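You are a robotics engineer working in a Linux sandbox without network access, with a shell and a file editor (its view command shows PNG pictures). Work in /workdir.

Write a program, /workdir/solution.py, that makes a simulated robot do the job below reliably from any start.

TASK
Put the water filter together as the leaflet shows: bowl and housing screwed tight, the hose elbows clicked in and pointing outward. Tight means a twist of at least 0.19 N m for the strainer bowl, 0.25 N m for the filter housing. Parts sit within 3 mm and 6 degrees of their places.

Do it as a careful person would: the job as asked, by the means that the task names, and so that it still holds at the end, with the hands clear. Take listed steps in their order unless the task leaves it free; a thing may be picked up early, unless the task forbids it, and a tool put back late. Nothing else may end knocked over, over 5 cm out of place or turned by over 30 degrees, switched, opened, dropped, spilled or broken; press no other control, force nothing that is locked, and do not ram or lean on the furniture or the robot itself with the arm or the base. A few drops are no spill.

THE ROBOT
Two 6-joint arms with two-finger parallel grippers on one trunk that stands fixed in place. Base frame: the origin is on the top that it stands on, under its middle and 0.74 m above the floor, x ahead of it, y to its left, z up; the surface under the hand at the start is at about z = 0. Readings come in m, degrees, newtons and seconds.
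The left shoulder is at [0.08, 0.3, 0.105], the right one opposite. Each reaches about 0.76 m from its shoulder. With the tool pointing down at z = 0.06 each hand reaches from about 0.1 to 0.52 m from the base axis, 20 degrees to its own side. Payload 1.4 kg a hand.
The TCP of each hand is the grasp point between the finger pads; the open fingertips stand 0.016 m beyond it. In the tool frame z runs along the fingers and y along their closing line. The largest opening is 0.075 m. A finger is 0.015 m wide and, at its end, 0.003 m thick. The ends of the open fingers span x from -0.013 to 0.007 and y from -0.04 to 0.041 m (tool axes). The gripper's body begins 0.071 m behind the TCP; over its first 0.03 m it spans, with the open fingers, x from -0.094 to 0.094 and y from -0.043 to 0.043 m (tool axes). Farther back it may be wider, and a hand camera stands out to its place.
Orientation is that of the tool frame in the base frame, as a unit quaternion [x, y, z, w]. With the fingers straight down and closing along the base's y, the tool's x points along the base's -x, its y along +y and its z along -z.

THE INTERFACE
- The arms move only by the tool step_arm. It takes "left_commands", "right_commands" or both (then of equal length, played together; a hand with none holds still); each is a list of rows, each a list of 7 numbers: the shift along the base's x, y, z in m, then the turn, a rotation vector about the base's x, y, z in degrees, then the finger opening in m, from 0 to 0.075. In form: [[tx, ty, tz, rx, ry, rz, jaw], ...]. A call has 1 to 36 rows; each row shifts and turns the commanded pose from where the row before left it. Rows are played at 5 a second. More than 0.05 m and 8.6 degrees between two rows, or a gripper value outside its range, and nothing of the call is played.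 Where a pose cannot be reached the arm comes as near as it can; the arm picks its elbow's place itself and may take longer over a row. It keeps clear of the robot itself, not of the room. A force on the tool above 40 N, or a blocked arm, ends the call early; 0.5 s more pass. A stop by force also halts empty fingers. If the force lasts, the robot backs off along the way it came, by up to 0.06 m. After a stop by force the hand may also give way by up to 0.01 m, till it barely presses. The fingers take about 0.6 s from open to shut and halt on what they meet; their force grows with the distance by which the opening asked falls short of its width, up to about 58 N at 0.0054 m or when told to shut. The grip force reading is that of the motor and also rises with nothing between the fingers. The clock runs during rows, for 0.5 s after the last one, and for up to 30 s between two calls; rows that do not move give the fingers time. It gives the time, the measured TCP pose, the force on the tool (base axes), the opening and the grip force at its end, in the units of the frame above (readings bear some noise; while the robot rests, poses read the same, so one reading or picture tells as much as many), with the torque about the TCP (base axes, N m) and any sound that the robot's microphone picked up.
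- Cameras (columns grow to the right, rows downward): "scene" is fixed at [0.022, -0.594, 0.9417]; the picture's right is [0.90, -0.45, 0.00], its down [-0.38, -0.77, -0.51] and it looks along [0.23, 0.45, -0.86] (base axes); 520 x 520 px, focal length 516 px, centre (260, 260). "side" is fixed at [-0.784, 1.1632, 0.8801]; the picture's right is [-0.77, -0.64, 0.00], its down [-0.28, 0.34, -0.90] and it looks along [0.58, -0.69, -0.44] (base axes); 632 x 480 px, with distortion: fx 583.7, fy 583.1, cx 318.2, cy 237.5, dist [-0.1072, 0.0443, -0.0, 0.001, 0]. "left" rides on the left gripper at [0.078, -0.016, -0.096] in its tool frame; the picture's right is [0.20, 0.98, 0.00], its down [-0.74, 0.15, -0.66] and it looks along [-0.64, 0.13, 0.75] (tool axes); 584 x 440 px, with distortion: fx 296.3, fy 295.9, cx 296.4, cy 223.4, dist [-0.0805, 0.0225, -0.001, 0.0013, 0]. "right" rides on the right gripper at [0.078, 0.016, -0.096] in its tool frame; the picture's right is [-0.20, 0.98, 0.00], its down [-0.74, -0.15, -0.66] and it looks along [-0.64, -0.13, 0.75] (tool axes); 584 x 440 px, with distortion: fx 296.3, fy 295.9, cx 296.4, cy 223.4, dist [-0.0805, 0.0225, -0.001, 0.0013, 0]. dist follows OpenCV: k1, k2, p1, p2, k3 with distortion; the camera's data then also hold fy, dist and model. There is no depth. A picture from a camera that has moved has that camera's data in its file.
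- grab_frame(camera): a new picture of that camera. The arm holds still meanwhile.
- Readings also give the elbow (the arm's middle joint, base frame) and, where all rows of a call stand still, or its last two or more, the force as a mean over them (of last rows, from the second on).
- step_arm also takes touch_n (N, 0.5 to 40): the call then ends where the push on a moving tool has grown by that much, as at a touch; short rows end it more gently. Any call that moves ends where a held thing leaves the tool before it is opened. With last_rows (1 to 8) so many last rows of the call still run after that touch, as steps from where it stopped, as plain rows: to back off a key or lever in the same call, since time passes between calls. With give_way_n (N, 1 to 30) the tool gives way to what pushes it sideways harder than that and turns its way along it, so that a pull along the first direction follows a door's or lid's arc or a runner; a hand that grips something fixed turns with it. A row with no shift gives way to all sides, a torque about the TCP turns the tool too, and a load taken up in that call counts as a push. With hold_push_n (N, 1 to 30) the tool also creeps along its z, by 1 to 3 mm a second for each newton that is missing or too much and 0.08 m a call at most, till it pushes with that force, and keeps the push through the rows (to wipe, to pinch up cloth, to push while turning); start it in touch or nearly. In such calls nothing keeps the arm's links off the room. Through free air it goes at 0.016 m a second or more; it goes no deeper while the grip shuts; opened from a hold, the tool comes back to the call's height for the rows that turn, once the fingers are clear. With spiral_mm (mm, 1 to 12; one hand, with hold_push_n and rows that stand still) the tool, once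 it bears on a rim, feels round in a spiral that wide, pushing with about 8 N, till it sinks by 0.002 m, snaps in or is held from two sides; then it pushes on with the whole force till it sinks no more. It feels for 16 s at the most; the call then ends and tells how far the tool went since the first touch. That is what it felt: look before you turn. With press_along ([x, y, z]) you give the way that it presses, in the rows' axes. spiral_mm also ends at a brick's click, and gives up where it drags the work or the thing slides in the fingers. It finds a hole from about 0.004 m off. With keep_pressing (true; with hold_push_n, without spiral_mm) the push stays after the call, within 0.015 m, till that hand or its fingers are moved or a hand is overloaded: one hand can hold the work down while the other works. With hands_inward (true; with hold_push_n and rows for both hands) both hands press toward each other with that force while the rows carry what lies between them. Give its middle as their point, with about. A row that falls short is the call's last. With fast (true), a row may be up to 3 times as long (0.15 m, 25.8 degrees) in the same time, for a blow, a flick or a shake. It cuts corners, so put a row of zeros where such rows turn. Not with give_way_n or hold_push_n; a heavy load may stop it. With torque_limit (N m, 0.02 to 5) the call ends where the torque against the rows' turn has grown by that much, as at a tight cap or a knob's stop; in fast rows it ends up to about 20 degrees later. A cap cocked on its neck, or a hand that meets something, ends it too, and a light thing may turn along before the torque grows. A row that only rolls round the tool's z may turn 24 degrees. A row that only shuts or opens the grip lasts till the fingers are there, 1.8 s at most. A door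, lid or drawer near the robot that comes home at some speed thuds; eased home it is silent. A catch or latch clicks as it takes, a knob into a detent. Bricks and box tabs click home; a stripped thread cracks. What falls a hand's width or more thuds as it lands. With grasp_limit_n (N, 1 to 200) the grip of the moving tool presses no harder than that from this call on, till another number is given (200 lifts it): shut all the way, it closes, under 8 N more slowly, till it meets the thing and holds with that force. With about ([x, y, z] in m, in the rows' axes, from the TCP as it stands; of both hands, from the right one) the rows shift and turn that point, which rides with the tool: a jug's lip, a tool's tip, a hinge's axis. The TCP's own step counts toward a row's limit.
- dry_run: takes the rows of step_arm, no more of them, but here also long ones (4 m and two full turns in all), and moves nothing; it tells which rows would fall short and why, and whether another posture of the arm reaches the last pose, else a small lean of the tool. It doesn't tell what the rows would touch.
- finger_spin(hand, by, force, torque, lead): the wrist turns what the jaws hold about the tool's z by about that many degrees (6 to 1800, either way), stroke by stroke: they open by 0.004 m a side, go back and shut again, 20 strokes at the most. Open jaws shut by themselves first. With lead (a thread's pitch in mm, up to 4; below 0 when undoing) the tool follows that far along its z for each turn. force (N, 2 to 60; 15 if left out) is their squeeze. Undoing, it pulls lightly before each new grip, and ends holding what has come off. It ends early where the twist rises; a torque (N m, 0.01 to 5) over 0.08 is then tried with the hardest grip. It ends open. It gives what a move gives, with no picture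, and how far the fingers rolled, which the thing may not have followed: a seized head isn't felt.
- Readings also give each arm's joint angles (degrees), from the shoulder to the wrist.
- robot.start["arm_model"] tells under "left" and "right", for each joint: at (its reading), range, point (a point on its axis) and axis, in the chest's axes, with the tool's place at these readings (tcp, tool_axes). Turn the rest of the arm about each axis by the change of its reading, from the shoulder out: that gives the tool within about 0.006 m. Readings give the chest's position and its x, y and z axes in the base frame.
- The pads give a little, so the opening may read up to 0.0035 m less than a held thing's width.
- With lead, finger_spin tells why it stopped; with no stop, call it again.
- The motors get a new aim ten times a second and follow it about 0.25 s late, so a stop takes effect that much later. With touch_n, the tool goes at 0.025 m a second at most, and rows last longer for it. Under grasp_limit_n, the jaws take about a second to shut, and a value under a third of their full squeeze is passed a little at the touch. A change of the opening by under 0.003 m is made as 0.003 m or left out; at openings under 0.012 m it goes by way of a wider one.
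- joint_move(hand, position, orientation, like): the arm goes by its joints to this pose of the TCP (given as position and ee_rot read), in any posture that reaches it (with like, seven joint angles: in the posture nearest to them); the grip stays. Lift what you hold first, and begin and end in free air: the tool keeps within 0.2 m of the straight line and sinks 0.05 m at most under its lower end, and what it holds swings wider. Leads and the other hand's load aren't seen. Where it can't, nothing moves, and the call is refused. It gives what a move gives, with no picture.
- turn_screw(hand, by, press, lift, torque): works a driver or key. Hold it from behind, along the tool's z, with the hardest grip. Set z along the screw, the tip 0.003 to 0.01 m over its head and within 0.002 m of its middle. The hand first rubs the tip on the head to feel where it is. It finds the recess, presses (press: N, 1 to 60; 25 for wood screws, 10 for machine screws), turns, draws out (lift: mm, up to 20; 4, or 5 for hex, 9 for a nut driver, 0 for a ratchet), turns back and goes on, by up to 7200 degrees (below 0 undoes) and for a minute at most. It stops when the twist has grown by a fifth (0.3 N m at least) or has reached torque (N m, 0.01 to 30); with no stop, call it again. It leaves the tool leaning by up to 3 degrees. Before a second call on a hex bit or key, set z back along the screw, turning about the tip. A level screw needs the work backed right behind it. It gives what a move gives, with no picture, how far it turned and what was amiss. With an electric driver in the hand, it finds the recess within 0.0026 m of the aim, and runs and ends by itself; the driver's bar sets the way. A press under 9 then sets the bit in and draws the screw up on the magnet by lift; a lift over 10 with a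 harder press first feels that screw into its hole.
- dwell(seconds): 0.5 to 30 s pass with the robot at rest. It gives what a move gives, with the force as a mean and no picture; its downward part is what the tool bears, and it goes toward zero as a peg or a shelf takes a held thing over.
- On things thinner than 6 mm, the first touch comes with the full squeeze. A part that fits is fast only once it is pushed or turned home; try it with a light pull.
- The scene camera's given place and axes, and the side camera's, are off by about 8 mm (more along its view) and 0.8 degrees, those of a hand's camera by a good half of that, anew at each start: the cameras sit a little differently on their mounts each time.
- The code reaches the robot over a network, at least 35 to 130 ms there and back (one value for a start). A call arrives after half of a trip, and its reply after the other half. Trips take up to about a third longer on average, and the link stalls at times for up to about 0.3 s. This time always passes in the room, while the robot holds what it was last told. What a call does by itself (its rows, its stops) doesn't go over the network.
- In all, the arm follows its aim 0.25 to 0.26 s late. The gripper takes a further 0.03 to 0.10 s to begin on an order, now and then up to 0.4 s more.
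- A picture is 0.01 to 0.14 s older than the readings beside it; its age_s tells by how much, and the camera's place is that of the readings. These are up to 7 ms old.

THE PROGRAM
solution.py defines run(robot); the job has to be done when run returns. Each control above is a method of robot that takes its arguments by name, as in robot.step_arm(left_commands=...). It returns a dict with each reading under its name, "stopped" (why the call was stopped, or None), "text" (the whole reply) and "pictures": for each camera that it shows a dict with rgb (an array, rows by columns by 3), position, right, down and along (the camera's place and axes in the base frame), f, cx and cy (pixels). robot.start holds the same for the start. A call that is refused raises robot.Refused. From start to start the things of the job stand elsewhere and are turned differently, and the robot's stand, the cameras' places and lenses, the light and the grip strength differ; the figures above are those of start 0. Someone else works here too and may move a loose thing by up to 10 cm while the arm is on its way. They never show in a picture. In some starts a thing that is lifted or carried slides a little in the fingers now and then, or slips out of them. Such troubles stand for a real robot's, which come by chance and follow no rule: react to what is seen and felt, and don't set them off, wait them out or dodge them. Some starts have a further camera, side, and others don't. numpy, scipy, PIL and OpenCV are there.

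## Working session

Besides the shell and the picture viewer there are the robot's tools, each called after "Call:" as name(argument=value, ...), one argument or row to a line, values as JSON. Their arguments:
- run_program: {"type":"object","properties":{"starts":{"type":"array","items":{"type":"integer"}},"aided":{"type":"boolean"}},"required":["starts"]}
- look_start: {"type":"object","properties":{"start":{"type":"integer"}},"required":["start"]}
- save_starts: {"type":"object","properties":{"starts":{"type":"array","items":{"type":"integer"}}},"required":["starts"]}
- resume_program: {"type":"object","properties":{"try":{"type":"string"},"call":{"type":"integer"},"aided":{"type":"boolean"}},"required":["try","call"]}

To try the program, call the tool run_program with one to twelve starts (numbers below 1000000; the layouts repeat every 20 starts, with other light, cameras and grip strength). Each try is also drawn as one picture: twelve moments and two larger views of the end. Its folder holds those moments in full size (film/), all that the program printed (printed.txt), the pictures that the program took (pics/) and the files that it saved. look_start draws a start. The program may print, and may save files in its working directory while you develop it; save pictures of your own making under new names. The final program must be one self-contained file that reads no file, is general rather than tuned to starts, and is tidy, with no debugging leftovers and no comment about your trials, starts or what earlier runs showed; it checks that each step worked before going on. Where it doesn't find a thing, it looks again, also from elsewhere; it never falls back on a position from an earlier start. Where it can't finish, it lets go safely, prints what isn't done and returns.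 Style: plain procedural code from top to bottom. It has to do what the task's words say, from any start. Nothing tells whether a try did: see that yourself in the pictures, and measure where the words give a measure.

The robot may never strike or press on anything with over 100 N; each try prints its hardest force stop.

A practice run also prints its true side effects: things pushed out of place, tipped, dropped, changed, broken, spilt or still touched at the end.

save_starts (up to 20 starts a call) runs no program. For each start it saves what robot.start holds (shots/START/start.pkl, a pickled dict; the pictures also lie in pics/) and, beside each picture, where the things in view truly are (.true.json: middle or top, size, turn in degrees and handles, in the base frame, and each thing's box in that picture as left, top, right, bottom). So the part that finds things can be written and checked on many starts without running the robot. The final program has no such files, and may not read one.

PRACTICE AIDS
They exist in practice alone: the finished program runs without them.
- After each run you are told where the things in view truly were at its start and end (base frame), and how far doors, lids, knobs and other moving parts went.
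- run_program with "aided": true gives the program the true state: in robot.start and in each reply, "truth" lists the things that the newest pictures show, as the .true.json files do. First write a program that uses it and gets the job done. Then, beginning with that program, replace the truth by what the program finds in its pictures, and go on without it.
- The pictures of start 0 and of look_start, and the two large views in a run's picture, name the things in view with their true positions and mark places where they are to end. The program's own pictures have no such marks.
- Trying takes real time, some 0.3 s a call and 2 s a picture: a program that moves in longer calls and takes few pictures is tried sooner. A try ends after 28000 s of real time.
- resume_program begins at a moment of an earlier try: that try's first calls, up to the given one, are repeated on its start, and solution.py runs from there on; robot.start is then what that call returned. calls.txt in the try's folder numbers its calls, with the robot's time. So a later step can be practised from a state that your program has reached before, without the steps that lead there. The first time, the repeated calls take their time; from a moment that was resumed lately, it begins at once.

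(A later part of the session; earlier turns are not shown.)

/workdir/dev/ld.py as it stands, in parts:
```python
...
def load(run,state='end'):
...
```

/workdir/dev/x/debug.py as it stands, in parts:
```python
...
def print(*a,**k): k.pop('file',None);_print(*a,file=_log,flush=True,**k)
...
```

```bash
cd /workdir/dev; cat src/70_grasp.py; cat build.py x/debug.py x/spies.py x/full.py log.sh calls.py
```

```text
# ---------------------------------------------------------------- choosing a grasp

BACK_OFF = 0.045
TOUCHING = 0.004
LEANS = (0, 12, 24, 34, 42, 50, 58, 68, 79, 90, 101, 112, 125, -12, -24, -36, -48, -58, -68, -79, -90, -101, -112, -125)
GRIP_FORCE = {GAUZE: 9, BOWL: 35, RING: 8, CARTRIDGE: 15, HOUSING: 45} | dict.fromkeys(ELBOWS, 25)


def grasp_at(line, lean, pad, width, merit):
    """A grasp that closes along the y axis of line, a frame on the part whose origin comes between
    that point (x, z) of the pads. The tool leans from the part's axis by lean degrees."""
    pose = line @ turned(Y, (lean + 180) * DEG) @ shift(-pad[0], 0, -pad[1])
    return dict(pose=pose, width=width, opening=min(width + 0.016, OPEN), merit=merit - abs(lean) / 300)


def lengthwise_grasp(side, lean, depth, skew, merit):
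    """A grasp from an elbow's back to the tip of its spout."""
    line = shift(z=0.0364) @ turned(Z, side * (90 + skew) * DEG) @ shift(y=-side * 0.0138)
    return grasp_at(line, lean, (0.001, depth), 0.048, merit)


def upright_grasps():
    """Grasps from above for an elbow that stands."""
    return ([grasp_at(shift(z=0.036) @ turned(Z, spin), lean, (0, 0.004), 0.0202, 1)
             for spin in (0, math.pi) for lean in (0, -10, 10, -20, 20, 30, 40)]
            + [lengthwise_grasp(side, lean, 0.006, 0, 0.65) for side in (-1, 1) for lean in (0, -12, 12, 24, 36)])


def spout_grasps():
    """Grasps that serve only to turn a standing elbow."""
    return [grasp_at(shift(0.03, 0, 0.0364) @ turned(X, roll * DEG) @ turned(Z, spin), lean, (0, 0.009), 0.011, 0.6)
            for roll in (0, -23, 23) for spin in (0, math.pi) for lean in (0, -20, 20, 40)]


def elbow_grasps():
    """For one that lies, there are grasps that serve to plug it in, and others, across its body,
    across its spout and from end to end, that serve only to lay it down in a better way."""
    lengthwise = [lengthwise_grasp(side, lean, depth, 7.5 * np.sign(lean), 1.1 - 20 * depth)
                  for side in (-1, 1) for lean in LEANS for depth in (0.008, 0.0105)]
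    others = [grasp_at(frame(axes((0, side, 0), back), place), lean, (0.001, 0.011), width, merit)
              for place, back, width, merit in (((0, 0, 0.0225), -UP, 0.0202, 0.8), ((0.028, 0, 0.0364), (1, 0, 0), 0.011, 0.6),
                                                ((0, 0, 0.0235), (1, 0, 0), 0.047, 0.7), ((0, 0, 0.0235), (-1, 0, 0), 0.047, 0.7))
              for side in (-1, 1) for lean in (0, -15, 15, 30)]
    return upright_grasps() + lengthwise + others


def grasps_of(name):
    if name in ELBOWS:
        return elbow_grasps()
    radius, height = SIZE[name]
    if name == RING:
        return [grasp_at(shift(0, side * 0.026, 0.002), lean, (0.0007 + lean / 12000, 0.0135), 0.005, 1)
                for side in (-1, 1) for lean in (0, 15, 30, -15, -30)]
    return [grasp_at(shift(z=height - below), lean, (-0.001, 0.004), 2 * radius, 1 - 3 * below)
            for below in {GAUZE: (0.013,), BOWL: (0.018,)}.get(name, (0.02, 0.032)) for lean in LEANS]


def turns_of(name, pose, any_way=False):
    """The poses that are as good as this one for a grasp."""
    if name in ELBOWS and not any_way:
        return pose[None]
    if abs(pose[2, 2]) < 0.9:
        return frame(axes(pose[:3, 2], UP), pose[:3, 3]) @ turned(Z, np.radians([0, 180]))
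    return pose @ turned(Z, np.radians(np.arange(0, 360, 12)))


def lowest_of(name, pose):
    return apply(pose, skin(SOLIDS[name], 0.003))[:, 2].min()


def ease_of(hand, name, grasp, poses, rise):
    """For any array of poses of a part, how easily (0 to 1) the hand comes in to hold it
    by this grasp and lifts it, or does the reverse."""
    tools = poses.reshape(-1, 4, 4) @ grasp["pose"]
    stations = [tools, tools @ shift(z=-BACK_OFF / 2), tools @ shift(z=-BACK_OFF), shift(z=rise / 2) @ tools, shift(z=rise) @ tools]
    q = joints_for(hand, np.array(stations))
    ease = np.minimum((joint_margin(q).min(0) - 2 * DEG) / (10 * DEG), 1)
    ease *= (abs(tools[:, 2, 1]) < 0.42) & (apply(tools, hand_corners(hand, grasp["opening"]))[..., 2].min(1) > job["level"] + 0.5 * MM)
    keep = np.flatnonzero(ease > 0)
    if len(keep):
        room = clearance(hand, q[:, keep].reshape(-1, 6), grasp["opening"], obstacles(hand, (name,), parked=True))
        ease[keep] = np.minimum(ease[keep], ((room.reshape(len(q), -1).min(0) - TOUCHING) / 0.008).clip(0) ** 0.5)
    ease *= 1 - 0.05 * norm(np.nan_to_num(q[0, :, 3:]) - [-0.6, 0, 0])
    return ease.clip(0).reshape(poses.shape[:-2])


def holds_at(name, poses, rise, holds=None):
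    """The hands and grasps (of holds, if given) that work at one of these poses of a part:
    (merit, hand, grasp, that pose, the pose of the given hold), best first. An elbow's first pose is its best."""
    found = []
    for merit, hand, grasp, pose, _ in holds or [(1, hand, grasp, None, None) for hand in arms for grasp in grasps_of(name)]:
        ease = grasp["merit"] * ease_of(hand, name, grasp, poses, rise) ** 0.5
        if name in ELBOWS:
            ease *= 0.93 + 0.07 * poses[:, :3, 0] @ poses[0, :3, 0]
        if ease.max() > 0:
            found.append((min(merit, ease.max()), hand, grasp, poses[ease.argmax()], pose))
    return sorted(found, key=lambda hold: -hold[0])


def free_spots(name, count=24):
    """Places on the bench with room to put a part down, those near it first."""
    spots = np.vstack([middle_of(name), CELLS[abs(CELLS[:, 1]) < 0.47]]) * [1, 1, 0]
    room = nearness(frame(None, spots), np.array([[0, 0, 0.005], [0, 0, 0.03]]), solids_of((name,)) + fixed_solids(), 0.2)
    spots = spots[room > extent_of(name) / 2 + 0.025]
    chosen = []
    for spot in spots[np.argsort(norm(spots - middle_of(name)) + norm(spots - things["head"][:3, 3]))]:
        if all(norm(spot - other) > 0.055 for other in chosen):
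            chosen.append(spot)
    return np.array(chosen[:2 * count]).reshape(-1, 3)


def resting_poses(name):
    """For each way in which a part can be put down: that way, and its poses at the free
    spots, with those that look alike in one row."""
    spots = free_spots(name)
    for rest, _ in ways_to_rest(name):
        upright = rest[2, 2] > 0.9
        if len(spots) and not (upright and name in ELBOWS or rest[2, 2] < -0.9 or lowest_of(name, rest) > 0.005):
            poses = frame(None, spots)[:, None] @ turned(Z, np.radians(np.arange(0, 1 if upright else 360, 30)))
            yield rest, poses.reshape(-1, 1, 4, 4) @ turns_of(name, rest)[::1 + upright]


def relay_plan(name, first, last):
    """A way to put the part down elsewhere or turned, so that one of the last holds can take it."""
    best = dict(merit=0)
    for rest, poses in resting_poses(name):
        merits = [np.array([np.minimum(merit, grasp["merit"] * ease_of(hand, name, grasp, poses, 0.04) ** 0.5)
                            for merit, hand, grasp, *_ in holds]) for holds in (first[:6], last)]
        both = merits[0] * merits[1].max((0, 2))[:, None] * (1 + 0.3 * (rest[2, 2] > 0.9) - 0.3 * norm(poses[..., :3, 3] - middle_of(name)))
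        k, n, m = np.unravel_index(both.argmax(), both.shape)
        if both.max() > best["merit"]:
            best = dict(merit=both.max(), hand=first[k][1], grasp=first[k][2], here=first[k][3], there=poses[n, m], relay=True)
    return best


def plan_for(name, target, rise):
    """How to take a part toward the target: the hand, the grasp, and the part's poses here
    and there. Where no good grasp serves at both ends, there is a place to put it down first."""
    job["level"] = min(lowest_of(name, things[name]), 0.002)
    first = holds_at(name, turns_of(name, things[name]), lift_for(name))
    require(first, f"no hand can get at the {name}")
    targets = turns_of(name, target, any_way=True)
    plans = [dict(merit=merit, hand=hand, grasp=grasp, here=here, there=there, relay=False)
             for merit, hand, grasp, there, here in holds_at(name, targets, rise, first)]
    if not plans or plans[0]["merit"] < 0.35:
        last = holds_at(name, targets, rise)
        relay = relay_plan(name, first, last) if last else dict(merit=0)
        plans = [relay] if relay["merit"] > 1.5 * max([0] + [plan["merit"] for plan in plans]) else plans
    require(plans, f"no way to bring the {name} to its place")
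    return plans[0]


import glob,sys,pickle,base64,zlib
def lib(upto='89'): return ''.join(open(f).read() for f in sorted(glob.glob('/workdir/dev/src/*.py')) if f.split('/')[-1][:2]<=upto)
if __name__=='__main__':
    if len(sys.argv)>1:
        s=lib()+open('/workdir/dev/x/debug.py').read()+open('/workdir/dev/x/spies.py').read()+open('/workdir/dev/x/'+sys.argv[1]+'.py').read()
        if len(sys.argv)>2:
            run=glob.glob(f'/workdir/runs/{sys.argv[2]}*')[0];m=[m for m in pickle.load(open(run+'/dbg.pkl','rb'))['marks'] if m[0]==sys.argv[3]][-1]
            s+='\nRESUME='+repr(base64.b85encode(zlib.compress(pickle.dumps(m))))+'\n';print('resume',run.split('/')[-1],'call',m[1])
    else: s=lib('99').rstrip()+'\n'
    compile(s,'solution.py','exec');open('/workdir/solution.py','w').write(s)
import pickle,time,copy,traceback,sys,base64,zlib
np.set_printoptions(precision=4,suppress=True,linewidth=170)
DBG={'views':[],'calls':[],'truth':{},'marks':[],'base':0}
_log=open('log.txt','w');_print=print
def print(*a,**k): k.pop('file',None);_print(*a,file=_log,flush=True,**k)
def _state(): return copy.deepcopy(dict(arms={h:{k:v for k,v in a.items() if k not in('lens',)} for h,a in arms.items()},things=things,job={k:v for k,v in job.items() if k not in('robot','sightings')}))
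def _truth(r):
    t=r.get('truth')
    if t: DBG['truth']=t
_snap=snap
def snap(hand):
    v=_snap(hand)
    d={k:x for k,x in v.items() if k not in('rgb','mask','border')};d['state']=_state();d['truth']=DBG['truth'];d['call']=len(DBG['calls'])
    v['n']=len(DBG['views']);DBG['views'].append(d);return v
class Spy:
    def __init__(s,robot): s._r=robot;s.start=robot.start;s.Refused=robot.Refused;_truth(robot.start)
    def __getattr__(s,name):
        def f(**kw):
            r=getattr(s._r,name)(**kw);_truth(r)
            DBG['calls'].append((name,kw,{k:v for k,v in r.items() if k not in('pictures','truth')}))
            extra=[l for l in r['text'].split('\n') if 'out of reach' in l or 'sound' in l.lower()]
            if name!='dry_run' and (r['stopped'] or extra): print('   [',DBG['base']+len(DBG['calls']),'stop:',str(r['stopped'])[:90],str(extra)[:200] if extra else '',']')
            return r
        return f
def mark(label):
    DBG['marks'].append((label,DBG['base']+len(DBG['calls']),_state(),{h:{k:v for k,v in a['lens'].items() if k!='border'} for h,a in arms.items()}));print('== mark',label,'call',DBG['marks'][-1][1],'view',len(DBG['views']))
def begin(robot):
    if 'RESUME' not in globals(): set_up(Spy(robot));return None
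    label,n,s,lens=pickle.loads(zlib.decompress(base64.b85decode(RESUME)))
    DBG['base']=n;arms.update(s['arms']);things.update(s['things']);job.update(s['job'],robot=Spy(robot),sightings=[])
    b=np.ones((440,584),bool);b[4:-4,4:-4]=False
    for h in arms: arms[h]['lens']=dict(lens[h],border=b)
    return label
def dump():
    DBG['end']=_state();DBG['sightings']=job.get('sightings')
    pickle.dump(DBG,open('dbg.pkl','wb'))
def mm(x): return (np.asarray(x)*1000).round(1)
def dg(x): return np.degrees(x).round(1)
def tell(p):
    g=p['grasp'];return f"{p['hand']} merit {p['merit']:.2f} lean {np.degrees(angle(g['pose'][:3,2],-UP))*np.sign(g['pose'][2,0]):.0f} w{g['width']*1000:.0f}"+(f" RELAY to {p['there'][:3,3].round(2)} z{p['there'][:3,2].round(1)}" if p['relay'] else '')
def spy_on(name,show):
    f=globals()[name]
    def g(*a,**k):
        n=len(DBG['calls']);r=f(*a,**k);s=show(r,len(DBG['calls'])-n,*a,**k)
        if s: print(' ',name,s)
        return r
    globals()[name]=g
def guarded(body):
    def run(robot):
        try: body(robot)
        except Exception as e: traceback.print_exc(file=_log);_print('EXC',repr(e),[m[0] for m in DBG['marks']][-1:])
        finally: dump()
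    return run
spy_on('find_in',lambda r,n,name,*a:f'{name} {r[0]:.2f}/{r[2]}' if not is_sure(name,r[0]-0.08) else '')
spy_on('settle',lambda r,n,*a,**k:f'{r*1000:.1f}mm {n} calls' if r>0.002 else '')
spy_on('plan_for',lambda r,n,name,*a:name+' '+tell(r))
spy_on('pick',lambda r,n,*a:'' if r else 'FAILED')
spy_on('go',lambda r,n,*a:'' if r else f'FAILED after {n}')
spy_on('find_open_end',lambda r,n,name,views:str([(v['n'],round(float(end_vote(name,v)),1)) for v in views]))
spy_on('close_on',lambda r,n,hand,*a:f"{r} gap {mm(arms[hand]['gap'])} force {DBG['calls'][-1][2][hand+'_grasp_force']}")
def held(r,n,hand,views):
    a=arms[hand];d=difference(inv(a['grasp']['pose']),a['in hand']);return f"{r} views {[v['n'] for v in views]} vs nominal {mm(d[:3])} {dg(d[3:])}"
spy_on('measure_load',held)
def inhead(T): return apply(inv(things['head']),T[:3,3])
spy_on('find_on_head',lambda r,n,name,*a:f'{name} '+('None' if r is None else f'{mm(r[:3])} {dg(r[3:])}'))
spy_on('feel_top',lambda r,n,*a:str(mm(r)))
spy_on('plan_strokes',lambda r,n,name:f"{r[0]} {len(r[2])} lean {dg(angle(r[1]['pose'][:3,2],-UP))}")
spy_on('plan_twist',lambda r,n,name,off:f"{r[0]} {dg(r[2][0])}..{dg(r[2][-1])} w{r[1]['width']*1000:.0f} lean {dg(angle(r[1]['pose'][:3,2],-UP))*np.sign(r[1]['pose'][2,0])}")
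spy_on('push',lambda r,n,*a:f'{r} {n}')
spy_on('line_up',lambda r,n,*a:'' if r else 'FAILED')
spy_on('bring_down',lambda r,n,hand,there:f"{r} at {mm(apply(inv(seat_of(arms[hand]['load'])),(tool_now(hand)@arms[hand]['in hand'])[:3,3]))}")
spy_on('search_for',lambda r,n,name:f'{name} {mm(middle_of(name))}')
spy_on('set_aside',lambda r,n,*a:'done')
_stroke=stroke
def stroke(*a):
    r=_stroke(*a);print('  twist',r if r is None else round(r,2),end=';');return r
def clock(): return [c[2]['time'] for c in DBG['calls'] if 'time' in c[2]][-1]
_set_on=set_on
def set_on(name):
    r=_set_on(name);mark(name+(' on' if r else ' aside'));return r
_pick=pick
def pick(name,plan,views):
    r=_pick(name,plan,views)
    return r
def body(robot):
    at=begin(robot)
    if at is None: survey();mark('survey');print('  found',len(things),'t',clock());at='survey'
    todo=list(PARTS)
    if at!='survey':
        name,_,how=at.rpartition(' ');todo=todo[todo.index(name)+(how=='done'):]
        if how=='on' and (screw_tight if name in TIGHT else click_in if name in ELBOWS else is_home)(name): mark(name+' done');todo.pop(0)
    for name in todo[:globals().get('STEPS',9)]:
        install(name);mark(name+' done');print('  t',clock(),'cpu',round(time.process_time()))
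    for hand in arms: park(hand)
run=guarded(body)
#!/bin/bash
# compact view of a run's log
grep -v '^    \|^  File\|find_in .* 0.00/0\|^Traceback' /workdir/runs/$1*/log.txt | sed 's/stop: stopped in row \([0-9]*\) (\([a-z]\)[a-z]* hand): the force on the tool changed.*/touch r\1]/; s/measure_load/ml/; s/ vs nominal//; s/ views//; s/strainer//g; s/filter //; s/  */ /g' | cut -c1-${2:-260}
from ld import *
def calls(run,a,b,hand,ref=None):
    D,V=load(run);base=D['base']
    for k in range(a,b):
        name,kw,r=D['calls'][k-1-base]
        if hand+'_position' not in r or name=='grab_frame': print(k,name);continue
        rows=kw.get(hand+'_commands')
        if rows is None: continue
        s=np.array(rows).sum(0)
        print(k,len(rows),'cmd',mm(s[:3]),s[3:6].round(0),'jaw',mm(rows[-1][6]),{x:y for x,y in kw.items() if 'commands' not in x} or '','| p',mm(np.array(r[hand+'_position'])-(0 if ref is None else ref)),'gap',mm(r[hand+'_finger_gap']),'g',r[hand+'_grasp_force'],'F',r.get(hand+'_mean force',r[hand+'_force']),'T',r[hand+'_ft_torque'],r.get('heard',''),'STOP' if r['stopped'] else '')
if __name__=='__main__': calls(sys.argv[1],int(sys.argv[2]),int(sys.argv[3]),sys.argv[4])
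```

```bash
cd /workdir/dev; ./log.sh 022_start7 | tail -40; python3 calls.py 022_start7 197 250 right; python3 calls.py 022_start7 197 250 left
```

```text
== mark survey call 82 view 32
 found 11 t 290.0
 plan_for gauze right merit 0.92 lean -12 w26
 close_on True gap 24.5 force 11.3
 ml True [36, 35] [ 0.1 -0.1 0.3] [-0.4 -0.1 0. ]
 ml True [38, 37] [ 0.2 -0.5 0.3] [-0.5 -0.1 0. ]
 bring_down True at [ 0.7 -0.2 0.4]
== mark gauze on call 133 view 39
 find_on_head gauze [ 0.8 0.3 -0.5] [ 0.6 -0. 0. ]
== mark gauze done call 139 view 41
 t 388.5 cpu 39
 find_open_end [(43, -0.0), (44, -0.0), (45, 2.0), (46, 2.4)]
 plan_for bowl left merit 0.77 lean 42 w48
 pick FAILED
 find_open_end [(48, -0.0), (49, -0.0), (50, 2.0), (51, 1.0), (52, 1.6)]
 plan_for bowl left merit 0.76 lean 42 w48
 close_on True gap 46.7 force 30.5
 [ 194 touch r5]
 bring_down True at [ 0.3 -0.7 10.5]
== mark bowl on call 196 view 54
 plan_strokes left 25 lean 16.0
 twist -0.02; twist 0.04; twist 0.08; twist 0.04; twist -0.01; twist 0.02; twist 0.01; twist None; twist -0.01; twist -0.08; twist -0.28; twist -0.11; twist -0.15; twist -0.33; twist -0.02; twist -0.02; twist 0.02; twist 0.02; find_in bowl 0.28/1
 find_in bowl 0.21/2
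 find_in bowl 0.24/3
<run_path>.Unfinished: the bowl was not found
197 19 cmd [-27.7 -29.6  14.5] [ 30. -55. -26.] jaw 64.0  | p [285.2  -9.  143.9] gap 63.8 g 0.1 F [-0.56, 1.17, -0.9] T [-0.01, 0.0, 0.0]  
198 8 cmd [ 11.9   2.5 -43.8] [ 0. -0.  0.] jaw 64.0 {'touch_n': 10} | p [297.8  -8.3 101.6] gap 63.8 g 0.1 F [0.29, -0.71, 0.57] T [0.0, -0.01, -0.02]  
199 2 cmd [ 0.3  2.7 -1.5] [-0.  0.  0.] jaw 64.0  | p [298.3  -5.6  98.7] gap 63.8 g 0.0 F [-0.1, -0.1, 0.1] T [0.0, -0.01, -0.02]  
200 2 cmd [-0.2 -0.   1.4] [-0. -0. -0.] jaw 64.0  | p [298.   -5.3  97.2] gap 63.8 g 0.0 F [0.6, 0.1, 0.5] T [0.0, 0.03, 0.0]  
201 2 cmd [ 0.1 -0.4  2.8] [-0.  0. -0.] jaw 64.0  | p [297.8  -4.8 101. ] gap 63.8 g 0.1 F [-0.4, -0.2, -0.5] T [-0.03, -0.02, 0.01]  
202 2 cmd [ 0.4 -0.9 -0.9] [-0. -0.  0.] jaw 64.0  | p [298.5  -6.3 101.1] gap 63.8 g 0.1 F [-0.4, -0.2, 0.3] T [-0.03, -0.02, 0.0]  
203 2 cmd [-0.6  0.5 -1. ] [ 0. -0. -0.] jaw 64.0  | p [298.1  -6.3 100.9] gap 63.8 g 0.0 F [1.6, -2.2, 1.0] T [0.02, 0.05, 0.02]  
204 2 cmd [-1.  -0.1 -0.9] [-0.  0. -0.] jaw 64.0  | p [296.9  -6.   98.9] gap 63.8 g 0.0 F [0.8, 0.9, 0.2] T [0.03, 0.0, -0.04]  
205 2 cmd [ 0.2 -0.4  1.1] [-0.  0. -0.] jaw 64.0  | p [297.3  -5.2  99.7] gap 63.8 g 0.0 F [0.9, -1.1, -0.6] T [-0.04, 0.01, 0.01]  
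206 2 cmd [ 0.3 -0.9  0.3] [-0.  0.  0.] jaw 64.0  | p [297.3  -6.  101.5] gap 63.8 g 0.0 F [0.1, -0.3, -0.6] T [0.02, 0.02, -0.03]  
207 2 cmd [ 0.8  0.3 -1.4] [ 0. -0.  0.] jaw 64.0  | p [298.3  -6.3 101.2] gap 63.8 g 0.1 F [0.1, 0.7, -0.2] T [0.0, -0.01, -0.01]  
208 2 cmd [-0.7  0.2 -1.1] [ 0.  0. -0.] jaw 64.0  | p [298.   -5.8 100.2] gap 63.8 g 0.1 F [0.1, -0.6, -1.2] T [0.0, 0.02, 0.01]  
209 4 cmd [0. 0. 0.] [0. 0. 0.] jaw 0.0 {'grasp_limit_n': 13} | p [298.1  -6.4  98.5] gap 47.3 g 8.7 F [0.02, 0.24, -0.08] T [0.05, 0.02, 0.0]  
210 27 cmd [ 5.5 -2.  -1. ] [   3.   -2. -144.] jaw 0.0  | p [303.2  -7.8  97.4] gap 47.3 g 7.9 F [-1.99, 1.67, 0.02] T [-0.05, -0.15, 0.02]  
211 4 cmd [0. 0. 0.] [0. 0. 0.] jaw 64.0  | p [303.3  -7.9  97.4] gap 64.2 g 0.0 F [-0.23, 0.11, 0.0] T [0.0, 0.01, -0.01]  
212 27 cmd [-5.3  1.8  2.6] [ -3.   2. 144.] jaw 64.0  | p [298.5  -7.  100.9] gap 64.2 g 0.1 F [-0.29, 0.48, -0.2] T [-0.01, 0.0, 0.03]  
213 2 cmd [-1.4  0.5 -0.8] [ 0. -0.  0.] jaw 64.0  | p [297.   -6.9  99.7] gap 64.2 g 0.1 F [-0.3, -0.3, 0.9] T [0.0, 0.01, 0.01]  
214 4 cmd [0. 0. 0.] [0. 0. 0.] jaw 0.0 {'grasp_limit_n': 13} | p [297.1  -6.9  99.7] gap 47.3 g 14.9 F [0.63, -0.34, 0.89] T [0.02, 0.04, -0.03]  
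215 27 cmd [ 5.8 -1.1 -3.1] [   3.   -1. -144.] jaw 0.0  | p [302.9  -8.   98.2] gap 47.5 g 15.4 F [0.79, -0.83, 0.35] T [0.26, 0.35, 0.04]  
216 4 cmd [0. 0. 0.] [0. 0. 0.] jaw 64.0  | p [302.   -6.7  97.3] gap 63.5 g 0.1 F [-0.58, 0.56, -0.28] T [-0.01, 0.03, 0.0]  
217 27 cmd [-5.3  1.8  2.6] [ -3.   2. 144.] jaw 64.0  | p [296.9  -5.2  99.7] gap 63.5 g 0.1 F [-0.83, 1.67, -0.79] T [0.03, -0.01, -0.02]  
218 2 cmd [ 0.2 -1.3  0.5] [-0. -0.  0.] jaw 64.0  | p [296.5  -6.2 100.6] gap 63.5 g 0.1 F [0.3, 0.1, -0.1] T [0.0, 0.0, -0.01]  
219 4 cmd [0. 0. 0.] [0. 0. 0.] jaw 0.0 {'grasp_limit_n': 13} | p [296.9  -7.  100.4] gap 46.9 g 7.2 F [0.11, 0.35, 0.48] T [0.02, -0.02, 0.04]  
220 27 cmd [ 5.1 -0.5 -3.1] [   3.   -1. -144.] jaw 0.0  | p [303.2  -8.   98.7] gap 47.1 g 7.8 F [0.11, 0.07, 1.4] T [0.09, 0.12, 0.08]  
221 4 cmd [0. 0. 0.] [0. 0. 0.] jaw 64.0  | p [303.   -8.1  98.5] gap 64.0 g 0.0 F [-0.1, 0.46, 0.3] T [0.02, -0.02, 0.02]  
222 27 cmd [-5.3  1.8  2.6] [ -3.   2. 144.] jaw 64.0  | p [296.5  -5.7  98.4] gap 64.0 g 0.0 F [-0.16, -0.12, -0.08] T [-0.04, 0.03, -0.01]  
223 2 cmd [ 0.6 -0.8  1.7] [-0. -0.  0.] jaw 64.0  | p [297.1  -5.7 100.1] gap 64.0 g 0.1 F [0.5, 0.2, -1.4] T [-0.01, 0.01, -0.03]  
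224 4 cmd [0. 0. 0.] [0. 0. 0.] jaw 0.0 {'grasp_limit_n': 13} | p [298.   -6.4  99.4] gap 47.3 g 14.9 F [0.59, -0.54, 0.45] T [0.09, 0.06, 0.0]  
225 27 cmd [ 5.5 -2.1 -2.9] [   3.   -2. -144.] jaw 0.0  | p [303.2  -8.1  98.2] gap 47.3 g 14.8 F [0.6, -0.12, 1.22] T [0.19, 0.23, 0.04]  
226 4 cmd [0. 0. 0.] [0. 0. 0.] jaw 64.0  | p [302.9  -8.5  98.2] gap 64.2 g 0.0 F [-0.06, -0.2, 0.0] T [-0.03, -0.04, 0.02]  
227 27 cmd [-5.3  1.8  2.6] [ -3.   2. 144.] jaw 64.0  | p [297.4  -6.2 101.1] gap 64.2 g 0.0 F [-0.2, 0.58, -0.22] T [-0.03, 0.0, -0.01]  
228 4 cmd [0. 0. 0.] [0. 0. 0.] jaw 0.0 {'grasp_limit_n': 13} | p [298.3  -6.5 100. ] gap 47.1 g 15.0 F [0.07, -0.32, 0.08] T [0.11, 0.05, 0.02]  
229 27 cmd [ 5.3 -1.8 -2.6] [   3.   -2. -144.] jaw 0.0  | p [303.1  -8.3  98.7] gap 47.1 g 15.1 F [-0.69, 0.73, 1.29] T [-0.08, -0.05, 0.01]  
230 4 cmd [0. 0. 0.] [0. 0. 0.] jaw 64.0  | p [303.2  -8.3  98.7] gap 64.2 g 0.0 F [-0.08, 0.06, 0.42] T [0.0, 0.03, 0.0]  
231 27 cmd [-5.3  1.8  2.6] [ -3.   2. 144.] jaw 64.0  | p [297.4  -6.1 100.6] gap 64.2 g 0.0 F [-0.3, 0.49, -0.06] T [0.0, -0.01, -0.01]  
232 4 cmd [0. 0. 0.] [0. 0. 0.] jaw 0.0 {'grasp_limit_n': 13} | p [297.7  -6.8  99.4] gap 46.9 g 14.9 F [0.48, -0.08, 0.3] T [0.09, 0.07, -0.01]  
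233 27 cmd [ 5.3 -1.8 -2.6] [   3.   -2. -144.] jaw 0.0  | p [303.2  -7.8  98.1] gap 46.9 g 14.0 F [0.43, -0.01, 0.01] T [0.15, 0.23, 0.02]  
234 4 cmd [0. 0. 0.] [0. 0. 0.] jaw 64.0  | p [303.3  -7.8  98.1] gap 63.8 g 0.1 F [-0.06, -0.07, 0.11] T [0.02, -0.03, -0.01]  
235 27 cmd [-5.3  1.8  2.6] [ -3.   2. 144.] jaw 64.0  | p [297.3  -6.2 101. ] gap 63.8 g 0.0 F [-0.55, 0.77, -0.24] T [0.0, -0.02, -0.03]  
236 4 cmd [0. 0. 0.] [0. 0. 0.] jaw 0.0 {'grasp_limit_n': 13} | p [297.9  -6.5  99.7] gap 47.7 g 9.1 F [0.13, 0.07, 0.01] T [0.02, 0.02, 0.06]  
237 27 cmd [ 5.3 -1.8 -2.6] [   3.   -2. -144.] jaw 0.0  | p [302.9  -8.2  98.1] gap 47.7 g 9.1 F [-0.54, 1.39, 0.08] T [-0.08, -0.09, 0.04]  
238 4 cmd [0. 0. 0.] [0. 0. 0.] jaw 64.0  | p [302.3  -7.8  98.3] gap 63.6 g 0.1 F [-0.33, 0.41, -0.12] T [-0.01, 0.0, -0.01]  
239 27 cmd [-5.3  1.8  2.6] [ -3.   2. 144.] jaw 64.0  | p [297.   -5.8 100.7] gap 63.6 g 0.0 F [-0.43, 0.66, -0.12] T [0.01, 0.0, -0.02]  
240 4 cmd [0. 0. 0.] [0. 0. 0.] jaw 0.0 {'grasp_limit_n': 13} | p [298.1  -6.4 101. ] gap 47.1 g 9.5 F [0.58, -0.27, 0.88] T [-0.03, -0.02, 0.03]  
241 27 cmd [ 5.3 -1.8 -2.6] [   3.   -2. -144.] jaw 0.0  | p [290.3 -24.1 100.6] gap 36.1 g 7.7 F [-3.84, -1.34, -0.03] T [-0.02, -0.04, -0.01]  
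242 4 cmd [0. 0. 0.] [0. 0. 0.] jaw 64.0  | p [302.  -12.  100.1] gap 64.0 g 0.1 F [-0.88, 0.07, -0.32] T [-0.03, 0.01, -0.02]  
243 27 cmd [-5.3  1.8  2.6] [ -3.   2. 144.] jaw 64.0  | p [296.8  -5.7 100.4] gap 64.0 g 0.1 F [-0.36, 0.63, -0.26] T [-0.03, 0.01, 0.02]  
244 7 cmd [-11.7  -3.   43.3] [-0.  0. -0.] jaw 64.0  | p [285.4  -8.7 142.6] gap 64.0 g 0.0 F [-0.41, 0.81, -0.99] T [0.03, -0.02, 0.01]  
245 31 cmd [24.6 11.9 -0.4] [  -7.   14. -143.] jaw 64.0  | p [309.6   2.5 144.4] gap 64.0 g 0.0 F [-0.59, 0.35, -0.47] T [0.01, -0.01, -0.03]  
246 2 cmd [ 1.5  0.8 -1.3] [ 0.  0. -0.] jaw 64.0  | p [311.3   3.3 143.3] gap 64.0 g 0.1 F [0.4, -0.7, -0.7] T [0.02, -0.02, 0.03]  
247 8 cmd [ -7.8 -10.6 -43.3] [-0.  0. -0.] jaw 64.0 {'touch_n': 10} | p [305.1  -6.1 100.4] gap 64.0 g 0.0 F [0.45, -0.33, 0.12] T [0.0, 0.03, -0.02]  
248 2 cmd [-2.6 -2.1 -0.4] [ 0.  0. -0.] jaw 64.0  | p [301.7  -8.7  98.3] gap 64.0 g 0.0 F [0.6, -0.1, 0.5] T [0.02, 0.01, 0.0]  
249 2 cmd [0.8 0.5 1.7] [-0. -0.  0.] jaw 64.0  | p [302.   -7.9  98.6] gap 64.0 g 0.0 F [-0.9, 0.8, -0.1] T [-0.01, -0.01, 0.01]  
```

```bash
cd /workdir/dev; ./log.sh 022_start6 ; echo; ./log.sh 022_start8 | tail -22; echo;  ./log.sh 022_start10 | tail -22
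```

```text
 find_in gauze 0.84/3
== mark survey call 80 view 31
 found 11 t 267.5
 find_in gauze 0.77/2
 plan_for gauze left merit 0.92 lean -12 w26
 close_on True gap 24.5 force 9.1
 ml True [37, 36] [ 0.7 1. -1. ] [ 0.6 -1.1 0. ]
 ml True [39, 38] [ 0.5 0.7 -1.2] [ 0.5 -0.7 0. ]
 ml True [41, 40] [ 0.9 0.7 -1.1] [ 0.6 -0.9 0. ]
 bring_down True at [-0.2 -0.5 0.5]
== mark gauze on call 150 view 42
 find_on_head gauze [-0.3 -0.1 -0.1] [ 0.4 0.2 -0. ]
== mark gauze done call 155 view 44
 t 381.1 cpu 37
 find_open_end [(44, 0.0), (45, -0.0), (46, 1.2), (47, 0.0), (48, 1.7), (49, 1.3)]
 plan_for bowl left merit 0.54 lean -58 w48
 close_on True gap 46.7 force 34.5
 [ 195 touch r4]
 bring_down True at [ 0. -0.2 5.9]
== mark bowl on call 197 view 51
 plan_strokes left 25 lean 16.0
 twist 0.0; twist 0.04; twist -0.04; twist -0.02; twist -0.09; twist 0.0; twist 0.02; twist 0.26; twist 0.38; [ 266 touch r8]
 feel_top 0.4
== mark bowl done call 267 view 51
 t 660.3 cpu 43
 plan_for seal ring right merit 0.86 lean -15 w5
 close_on True gap 4.9 force 9.6
 ml True [55, 54] [-1.2 0.9 0.2] [ 0.3 -0.4 -0. ]
 ml True [57, 56] [-1.1 1.1 0.3] [ 0.4 -0.4 0. ]
 bring_down True at [-0.5 -0. 17.6]
== mark seal ring on call 315 view 58
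 find_on_head seal ring [ 0.4 0.1 -0.9] [-0.4 -1. 0. ]
== mark seal ring done call 320 view 60
 t 749.4 cpu 47
 plan_for cartridge left merit 0.76 lean 42 w38
 close_on True gap 35.9 force 15.5
 ml True [64, 63] [-0.4 -0.9 0.1] [-0.9 0.6 -0. ]
 ml True [66, 65] [-0.5 -1.1 0.1] [-1.1 0.3 -0. ]
 [ 369 touch r6]
 bring_down False at [1.3 3. 9.8]
 ml True [68, 67] [-0.2 -0.2 0.1] [-0.3 -0.3 -0. ]
 ml True [70, 69] [ 0. -0.5 -0. ] [-0.7 -0.2 -0. ]
 bring_down True at [0.4 0.3 0.6]
== mark cartridge on call 406 view 71
 find_on_head cartridge [-0.3 -0.3 -0.5] [-0.1 1.1 -0. ]
== mark cartridge done call 412 view 73
 t 897.3 cpu 53
 find_open_end [(75, 0.0), (76, 3.0), (77, 3.0), (78, 3.0)]
 plan_for housing right merit 0.31 lean -90 w57
 close_on True gap 56.4 force 41.0
 ml True [81, 80] [ 1.9 0.1 -0.4] [ 0.1 -0.3 0. ]
 ml True [83, 82] [ 1.7 0.5 -0.2] [-0.1 -0.3 0. ]
 [ 470 touch r4]
 bring_down True at [-1.8 1. 7.3]
== mark housing on call 472 view 84
 plan_strokes right 12 lean 16.0
 twist 0.04; twist 0.03; twist 0.01; twist 0.04; twist 0.05; twist -0.02; twist -0.05; twist 0.02; twist 0.04; twist 0.03; twist 0.05; twist 0.01; twist 0.07; twist 0.04; twist 0.01; twist 0.05; twist 0.2; twist 0.45; [ 574 touch r8]
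 feel_top 0.9
== mark housing done call 575 view 84
 t 1260.8 cpu 65
 plan_for green elbow left merit 0.48 lean 90 w20 RELAY to [0.34 0.26 0.01] z[-0.5 0.9 0. ]
 close_on True gap 19.9 force 23.9
 [ 607 touch r9]
 plan_for green elbow left merit 0.66 lean -58 w48
 close_on True gap 47.5 force 24.0
 settle 2.7mm 8 calls
 ml True [91, 90] [-0.1 0.8 1.2] [-0.4 0.2 0. ]
 ml True [93, 92] [-0.4 0.4 0.9] [-0.5 0.1 0.2]
 ml True [95, 94] [-0.6 0.4 1. ] [-0.7 0.3 0.1]
 [ 669 touch r3]
 bring_down False at [-0.9 -1. 16.6]
 ml True [97, 96] [-0.5 -0.2 1.4] [-1.8 0.5 0.2]
 ml True [99, 98] [-0.7 -0.3 1.3] [-1.9 0.6 0.3]
 [ 701 touch r4]
 bring_down False at [-1.5 -0.2 16.7]
 ml True [101, 100] [-0.7 -0.7 1.4] [-2.4 0.7 0.5]
 ml True [103, 102] [-0.7 -0.7 1.3] [-2.7 0.7 0.6]
 ml True [105, 104] [-0.9 -0.5 1.3] [-2.5 0.7 0.7]
 settle 2.0mm 8 calls
 bring_down True at [-1. 0.2 10. ]
== mark green elbow on call 752 view 106
 find_on_head green elbow [0. 0.3 1.3] [ 0.5 0.1 96.2]
 plan_twist left 96.2..0.0 w20 lean -20.0
 close_on True gap 19.9 force 41.2
 push True 4
 find_on_head green elbow [-0.2 0.1 -0.4] [-0. 0.2 -0.2]
== mark green elbow done call 792 view 110
 t 1616.8 cpu 86
 plan_for orange elbow left merit 0.35 lean -90 w11 RELAY to [0.23 0.19 0.01] z[-0.9 -0.5 0. ]
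 close_on True gap 10.4 force 24.9
 [ 815 touch r10]
 plan_for orange elbow right merit 0.67 lean 58 w48
 close_on True gap 47.3 force 22.7
 ml True [117, 116] [ 0.3 -0.1 0.5] [-0.1 -0.4 -0.3]
 ml True [119, 118] [-0. 0.2 0.5] [-0. -0.3 -0.3]
 ml True [121, 120] [ 0. -0.1 0.7] [-0. -0.1 -0.4]
 ml True [123, 122] [ 0.2 -0. 0.4] [-0.1 -0.3 -0.3]
 bring_down True at [ 0.1 -0.1 9.4]
== mark orange elbow on call 890 view 124
 find_on_head orange elbow [-0.2 -0.1 1. ] [ -0.1 -0. -83.4]
 plan_twist right -83.4..0.0 w48 lean -0.0
 close_on True gap 47.3 force 41.4
 push True 5
 find_on_head orange elbow [-0.1 0.1 0. ] [-0. 0.3 -0. ]
== mark orange elbow done call 927 view 128
 t 1857.0 cpu 109

 bring_down True at [ 0.1 -0.1 -0.3]
== mark gauze on call 159 view 48
 find_on_head gauze [-0.5 0.2 -0. ] [ 0.5 -0.1 0. ]
== mark gauze done call 164 view 50
 t 453.7 cpu 48
 find_open_end [(50, -0.0), (51, 0.0), (52, 2.0), (53, 2.1)]
 plan_for bowl left merit 0.46 lean -79 w48
 close_on True gap 47.1 force 31.3
 bring_down True at [-0.1 0.4 6.4]
== mark bowl on call 202 view 55
 plan_strokes left 26 lean 8.0
 twist -0.02; twist 0.01; twist 0.05; twist 0.03; twist 0.0; twist 0.02; twist 0.1; twist 0.17; twist 0.22; twist 0.33; twist 0.46; [ 272 touch r9]
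 feel_top 0.2
== mark bowl done call 273 view 55
 t 753.1 cpu 51
 plan_for seal ring right merit 0.86 lean -15 w5
 close_on True gap 5.3 force 8.2
 ml True [59, 58] [ 0.1 -0.4 -0.2] [ 0.4 -0. -0. ]
 bring_down True at [ 0.1 1.3 16.4]
== mark seal ring on call 320 view 60
 find_on_head seal ring [0.1 0.3 8.2] [-15.5 9.7 -0. ]
<run_path>.Unfinished: no hand can get at the seal ring

== mark gauze done call 128 view 43
 t 366.4 cpu 40
 find_open_end [(43, -0.0), (44, -0.0), (45, 0.5), (46, 2.2), (47, 2.0)]
 plan_for bowl left merit 0.57 lean -79 w48
 close_on True gap 46.4 force 32.6
 settle 2.1mm 8 calls
 bring_down True at [-1.5 0.1 9.1]
== mark bowl on call 169 view 49
 plan_strokes left 23 lean 16.0
 twist -0.09; twist 0.01; twist 0.07; twist -0.01; twist -0.02; twist -0.02; twist -0.02; twist -0.04; twist 0.28; twist 0.42; [ 226 touch r9]
 feel_top 0.7
== mark bowl done call 227 view 49
 t 633.6 cpu 48
 plan_for seal ring right merit 0.94 lean -0 w5
 close_on True gap 5.5 force 7.7
 ml True [53, 52] [ 1.9 -0.4 1.7] [ 0.7 1.3 -0. ]
 ml True [55, 54] [ 1.9 -0.4 1.8] [0.6 1.2 0. ]
 [ 277 touch r5]
 bring_down True at [-0.7 1.4 18.3]
== mark seal ring on call 279 view 56
 find_on_head seal ring [-0. -0.2 7.9] [-13.2 -4.2 -0. ]
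<run_path>.Unfinished: no hand can get at the seal ring
```

```bash
cd /workdir/dev; cat ld.py; ls; ls ../runs | tail -12; python3 - <<'E'
from ld import *
D,V=load('022_start7')
print(D['calls'][200][2]['text'])
E
```

```text
import sys,glob,pickle,os,json
sys.path.insert(0,'/workdir/dev')
import build
exec(build.lib())
np.set_printoptions(precision=4,suppress=True,linewidth=170)
def mm(x): return (np.asarray(x)*1000).round(1)
def dg(x): return np.degrees(x).round(1)
def load(run,state='end'):
    run=glob.glob(f'/workdir/runs/{run}*')[0] if not run.startswith('/') else run
    D=pickle.load(open(run+'/dbg.pkl','rb'))
    fs=sorted([f for f in glob.glob(run+'/pics/*.png') if not os.path.basename(f).startswith('000_')],key=lambda f:int(os.path.basename(f).split('_')[0]))
    V=D['views'];fs=fs[len(fs)-len(V):];assert len(fs)==len(V),(len(fs),len(V))
    restore(D['end'])
    for i,(f,v) in enumerate(zip(fs,V)):
        v['file']=f;v['n']=i;v['rgb']=cv2.imread(f)[:,:,::-1].copy()
        b=np.ones(v['rgb'].shape[:2],bool);b[4:-4,4:-4]=False;v['border']=b;v.setdefault('robot',fixed_solids())
        v['mask']=hand_mask(v)
    return D,V
def restore(s):
    import copy
    s=copy.deepcopy(s);arms.clear();arms.update(s['arms']);things.clear();things.update(s['things'])
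    job.update(s.get('job',{}));job.setdefault('level',0.0);job.setdefault('unknown',0.0)
    job.setdefault('sightings',[]);job.setdefault('random',np.random.default_rng(0))
def sheet(ims,cols,out='/tmp/a.png',scale=1.0):
    ims=[cv2.resize(i,None,fx=scale,fy=scale,interpolation=cv2.INTER_AREA if scale<1 else cv2.INTER_CUBIC) if scale!=1 else i for i in ims]
    h=max(i.shape[0] for i in ims);w=max(i.shape[1] for i in ims);cols=min(cols,len(ims))
    W=np.zeros((h*((len(ims)+cols-1)//cols),w*cols,3),np.uint8)
    for j,i in enumerate(ims): W[(j//cols)*h:(j//cols)*h+i.shape[0],(j%cols)*w:(j%cols)*w+i.shape[1]]=i
    cv2.imwrite(out,W[...,::-1])
def draw_fit(view,seen,outline,zoom=2,screens=(),size=None,masked=True,rot=True):
    rows=outline(inv(seen)[:3,3]);P=apply(seen,rows[:,:3]);uv=pixels(view,P)
    keep=(P[:,2]>0.03)&~lookup(view['mask'] if masked else view['border'],uv,True)&~hidden(P,np.zeros(3),screens,MM)
    off,_,_,good,_=match_edges(view,seen,outline,2,screens);uv=uv[keep]
    im=cv2.resize(view['rgb'],None,fx=zoom,fy=zoom,interpolation=cv2.INTER_CUBIC)
    for p,o,g in zip(uv,off,good):
        cv2.circle(im,tuple(np.rint((p+.5)*zoom-.5).astype(int)),1,(0,255,255) if g and abs(o)<0.9 else (255,0,255) if g else (255,255,0),-1)
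    if size and len(uv):
        c=(uv.max(0)+uv.min(0))/2*zoom;w,h=size;im=cv2.getRectSubPix(im,(w,h),tuple(map(float,np.rint(c)+.5)))
    elif size: im=cv2.resize(im,size,interpolation=cv2.INTER_AREA)
    return im[::-1,::-1] if rot else im
def draw_pts(im,view,P,col=(255,0,255),zoom=1,cam=None):
    Yc=apply(inv(camera_of(view) if cam is None else cam),P);uv=pixels(view,Yc)[(Yc[:,2]>0.02)&(norm(Yc[:,:2])<1.45*Yc[:,2])]
    for p in uv: cv2.circle(im,tuple(np.rint((p+.5)*zoom-.5).astype(int)),0 if zoom==1 else 1,col,-1)
build.py
cal007.pkl
calls.py
crop.py
ed.py
g_common.py
g_fing.py
g_head.py
g_head2.py
gfit.py
ground.py
head_fit.pkl
kfit.py
ld.py
load.py
log.sh
mont.py
sfm1.py
sfm2.py
sfm_g.pkl
sfm_out.pkl
src
t1.py
t10.py
t11.py
t12.py
t13.py
t14.py
t15.py
t16.py
t17.py
t18.py
t19.py
t2.py
t20.py
t21.py
t22.py
t23.py
t24.py
t25.py
t26.py
t27.py
t28.py
t29.py
t3.py
t30.py
t31.py
t32.py
t33.py
t34.py
t35.py
t36.py
t37.py
t38.py
t39.py
t4.py
t40.py
t5.py
t6.py
t7.py
t8.py
t9.py
x
016_start0
017_start0
018_start0
019_start0
020_start4
020_start5
021_start4
021_start5
022_start10
022_start6
022_start7
022_start8
time: 534.5
left_position: [0.2978, -0.0048, 0.101]
left_ee_rot: [-0.123, 0.981, 0.019, 0.146]
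left_force: [-0.4, -0.2, -0.5]
left_ft_torque: [-0.03, -0.02, 0.01]
left_finger_gap: 0.0638
left_grasp_force: 0.1
left_joint angles: [53.0, 23.2, 0.0, 80.9, 69.3, 105.6, 66.4]
left_elbow: [0.135, 0.2008, 0.348]
right_position: [0.2233, -0.3945, 0.2017]
right_ee_rot: [0.255, 0.957, -0.033, 0.134]
right_force: [0.0, -0.2, 0.1]
right_ft_torque: [0.01, 0.05, -0.02]
right_finger_gap: 0.0
right_grasp_force: 0.7
right_joint angles: [-30.3, -19.8, 0.0, 102.3, 81.7, 89.6, -0.4]
right_elbow: [0.0001, -0.265, 0.3529]
left joints allow a turn about the tool's z of: [190.0, -50.0]
chest position: [-0.0, -0.0002, 0.1051]
chest axes: [[1.0, 0.0, 0.0], [0.0, 1.0, 0.0], [0.0, 0.0, 1.0]]
```

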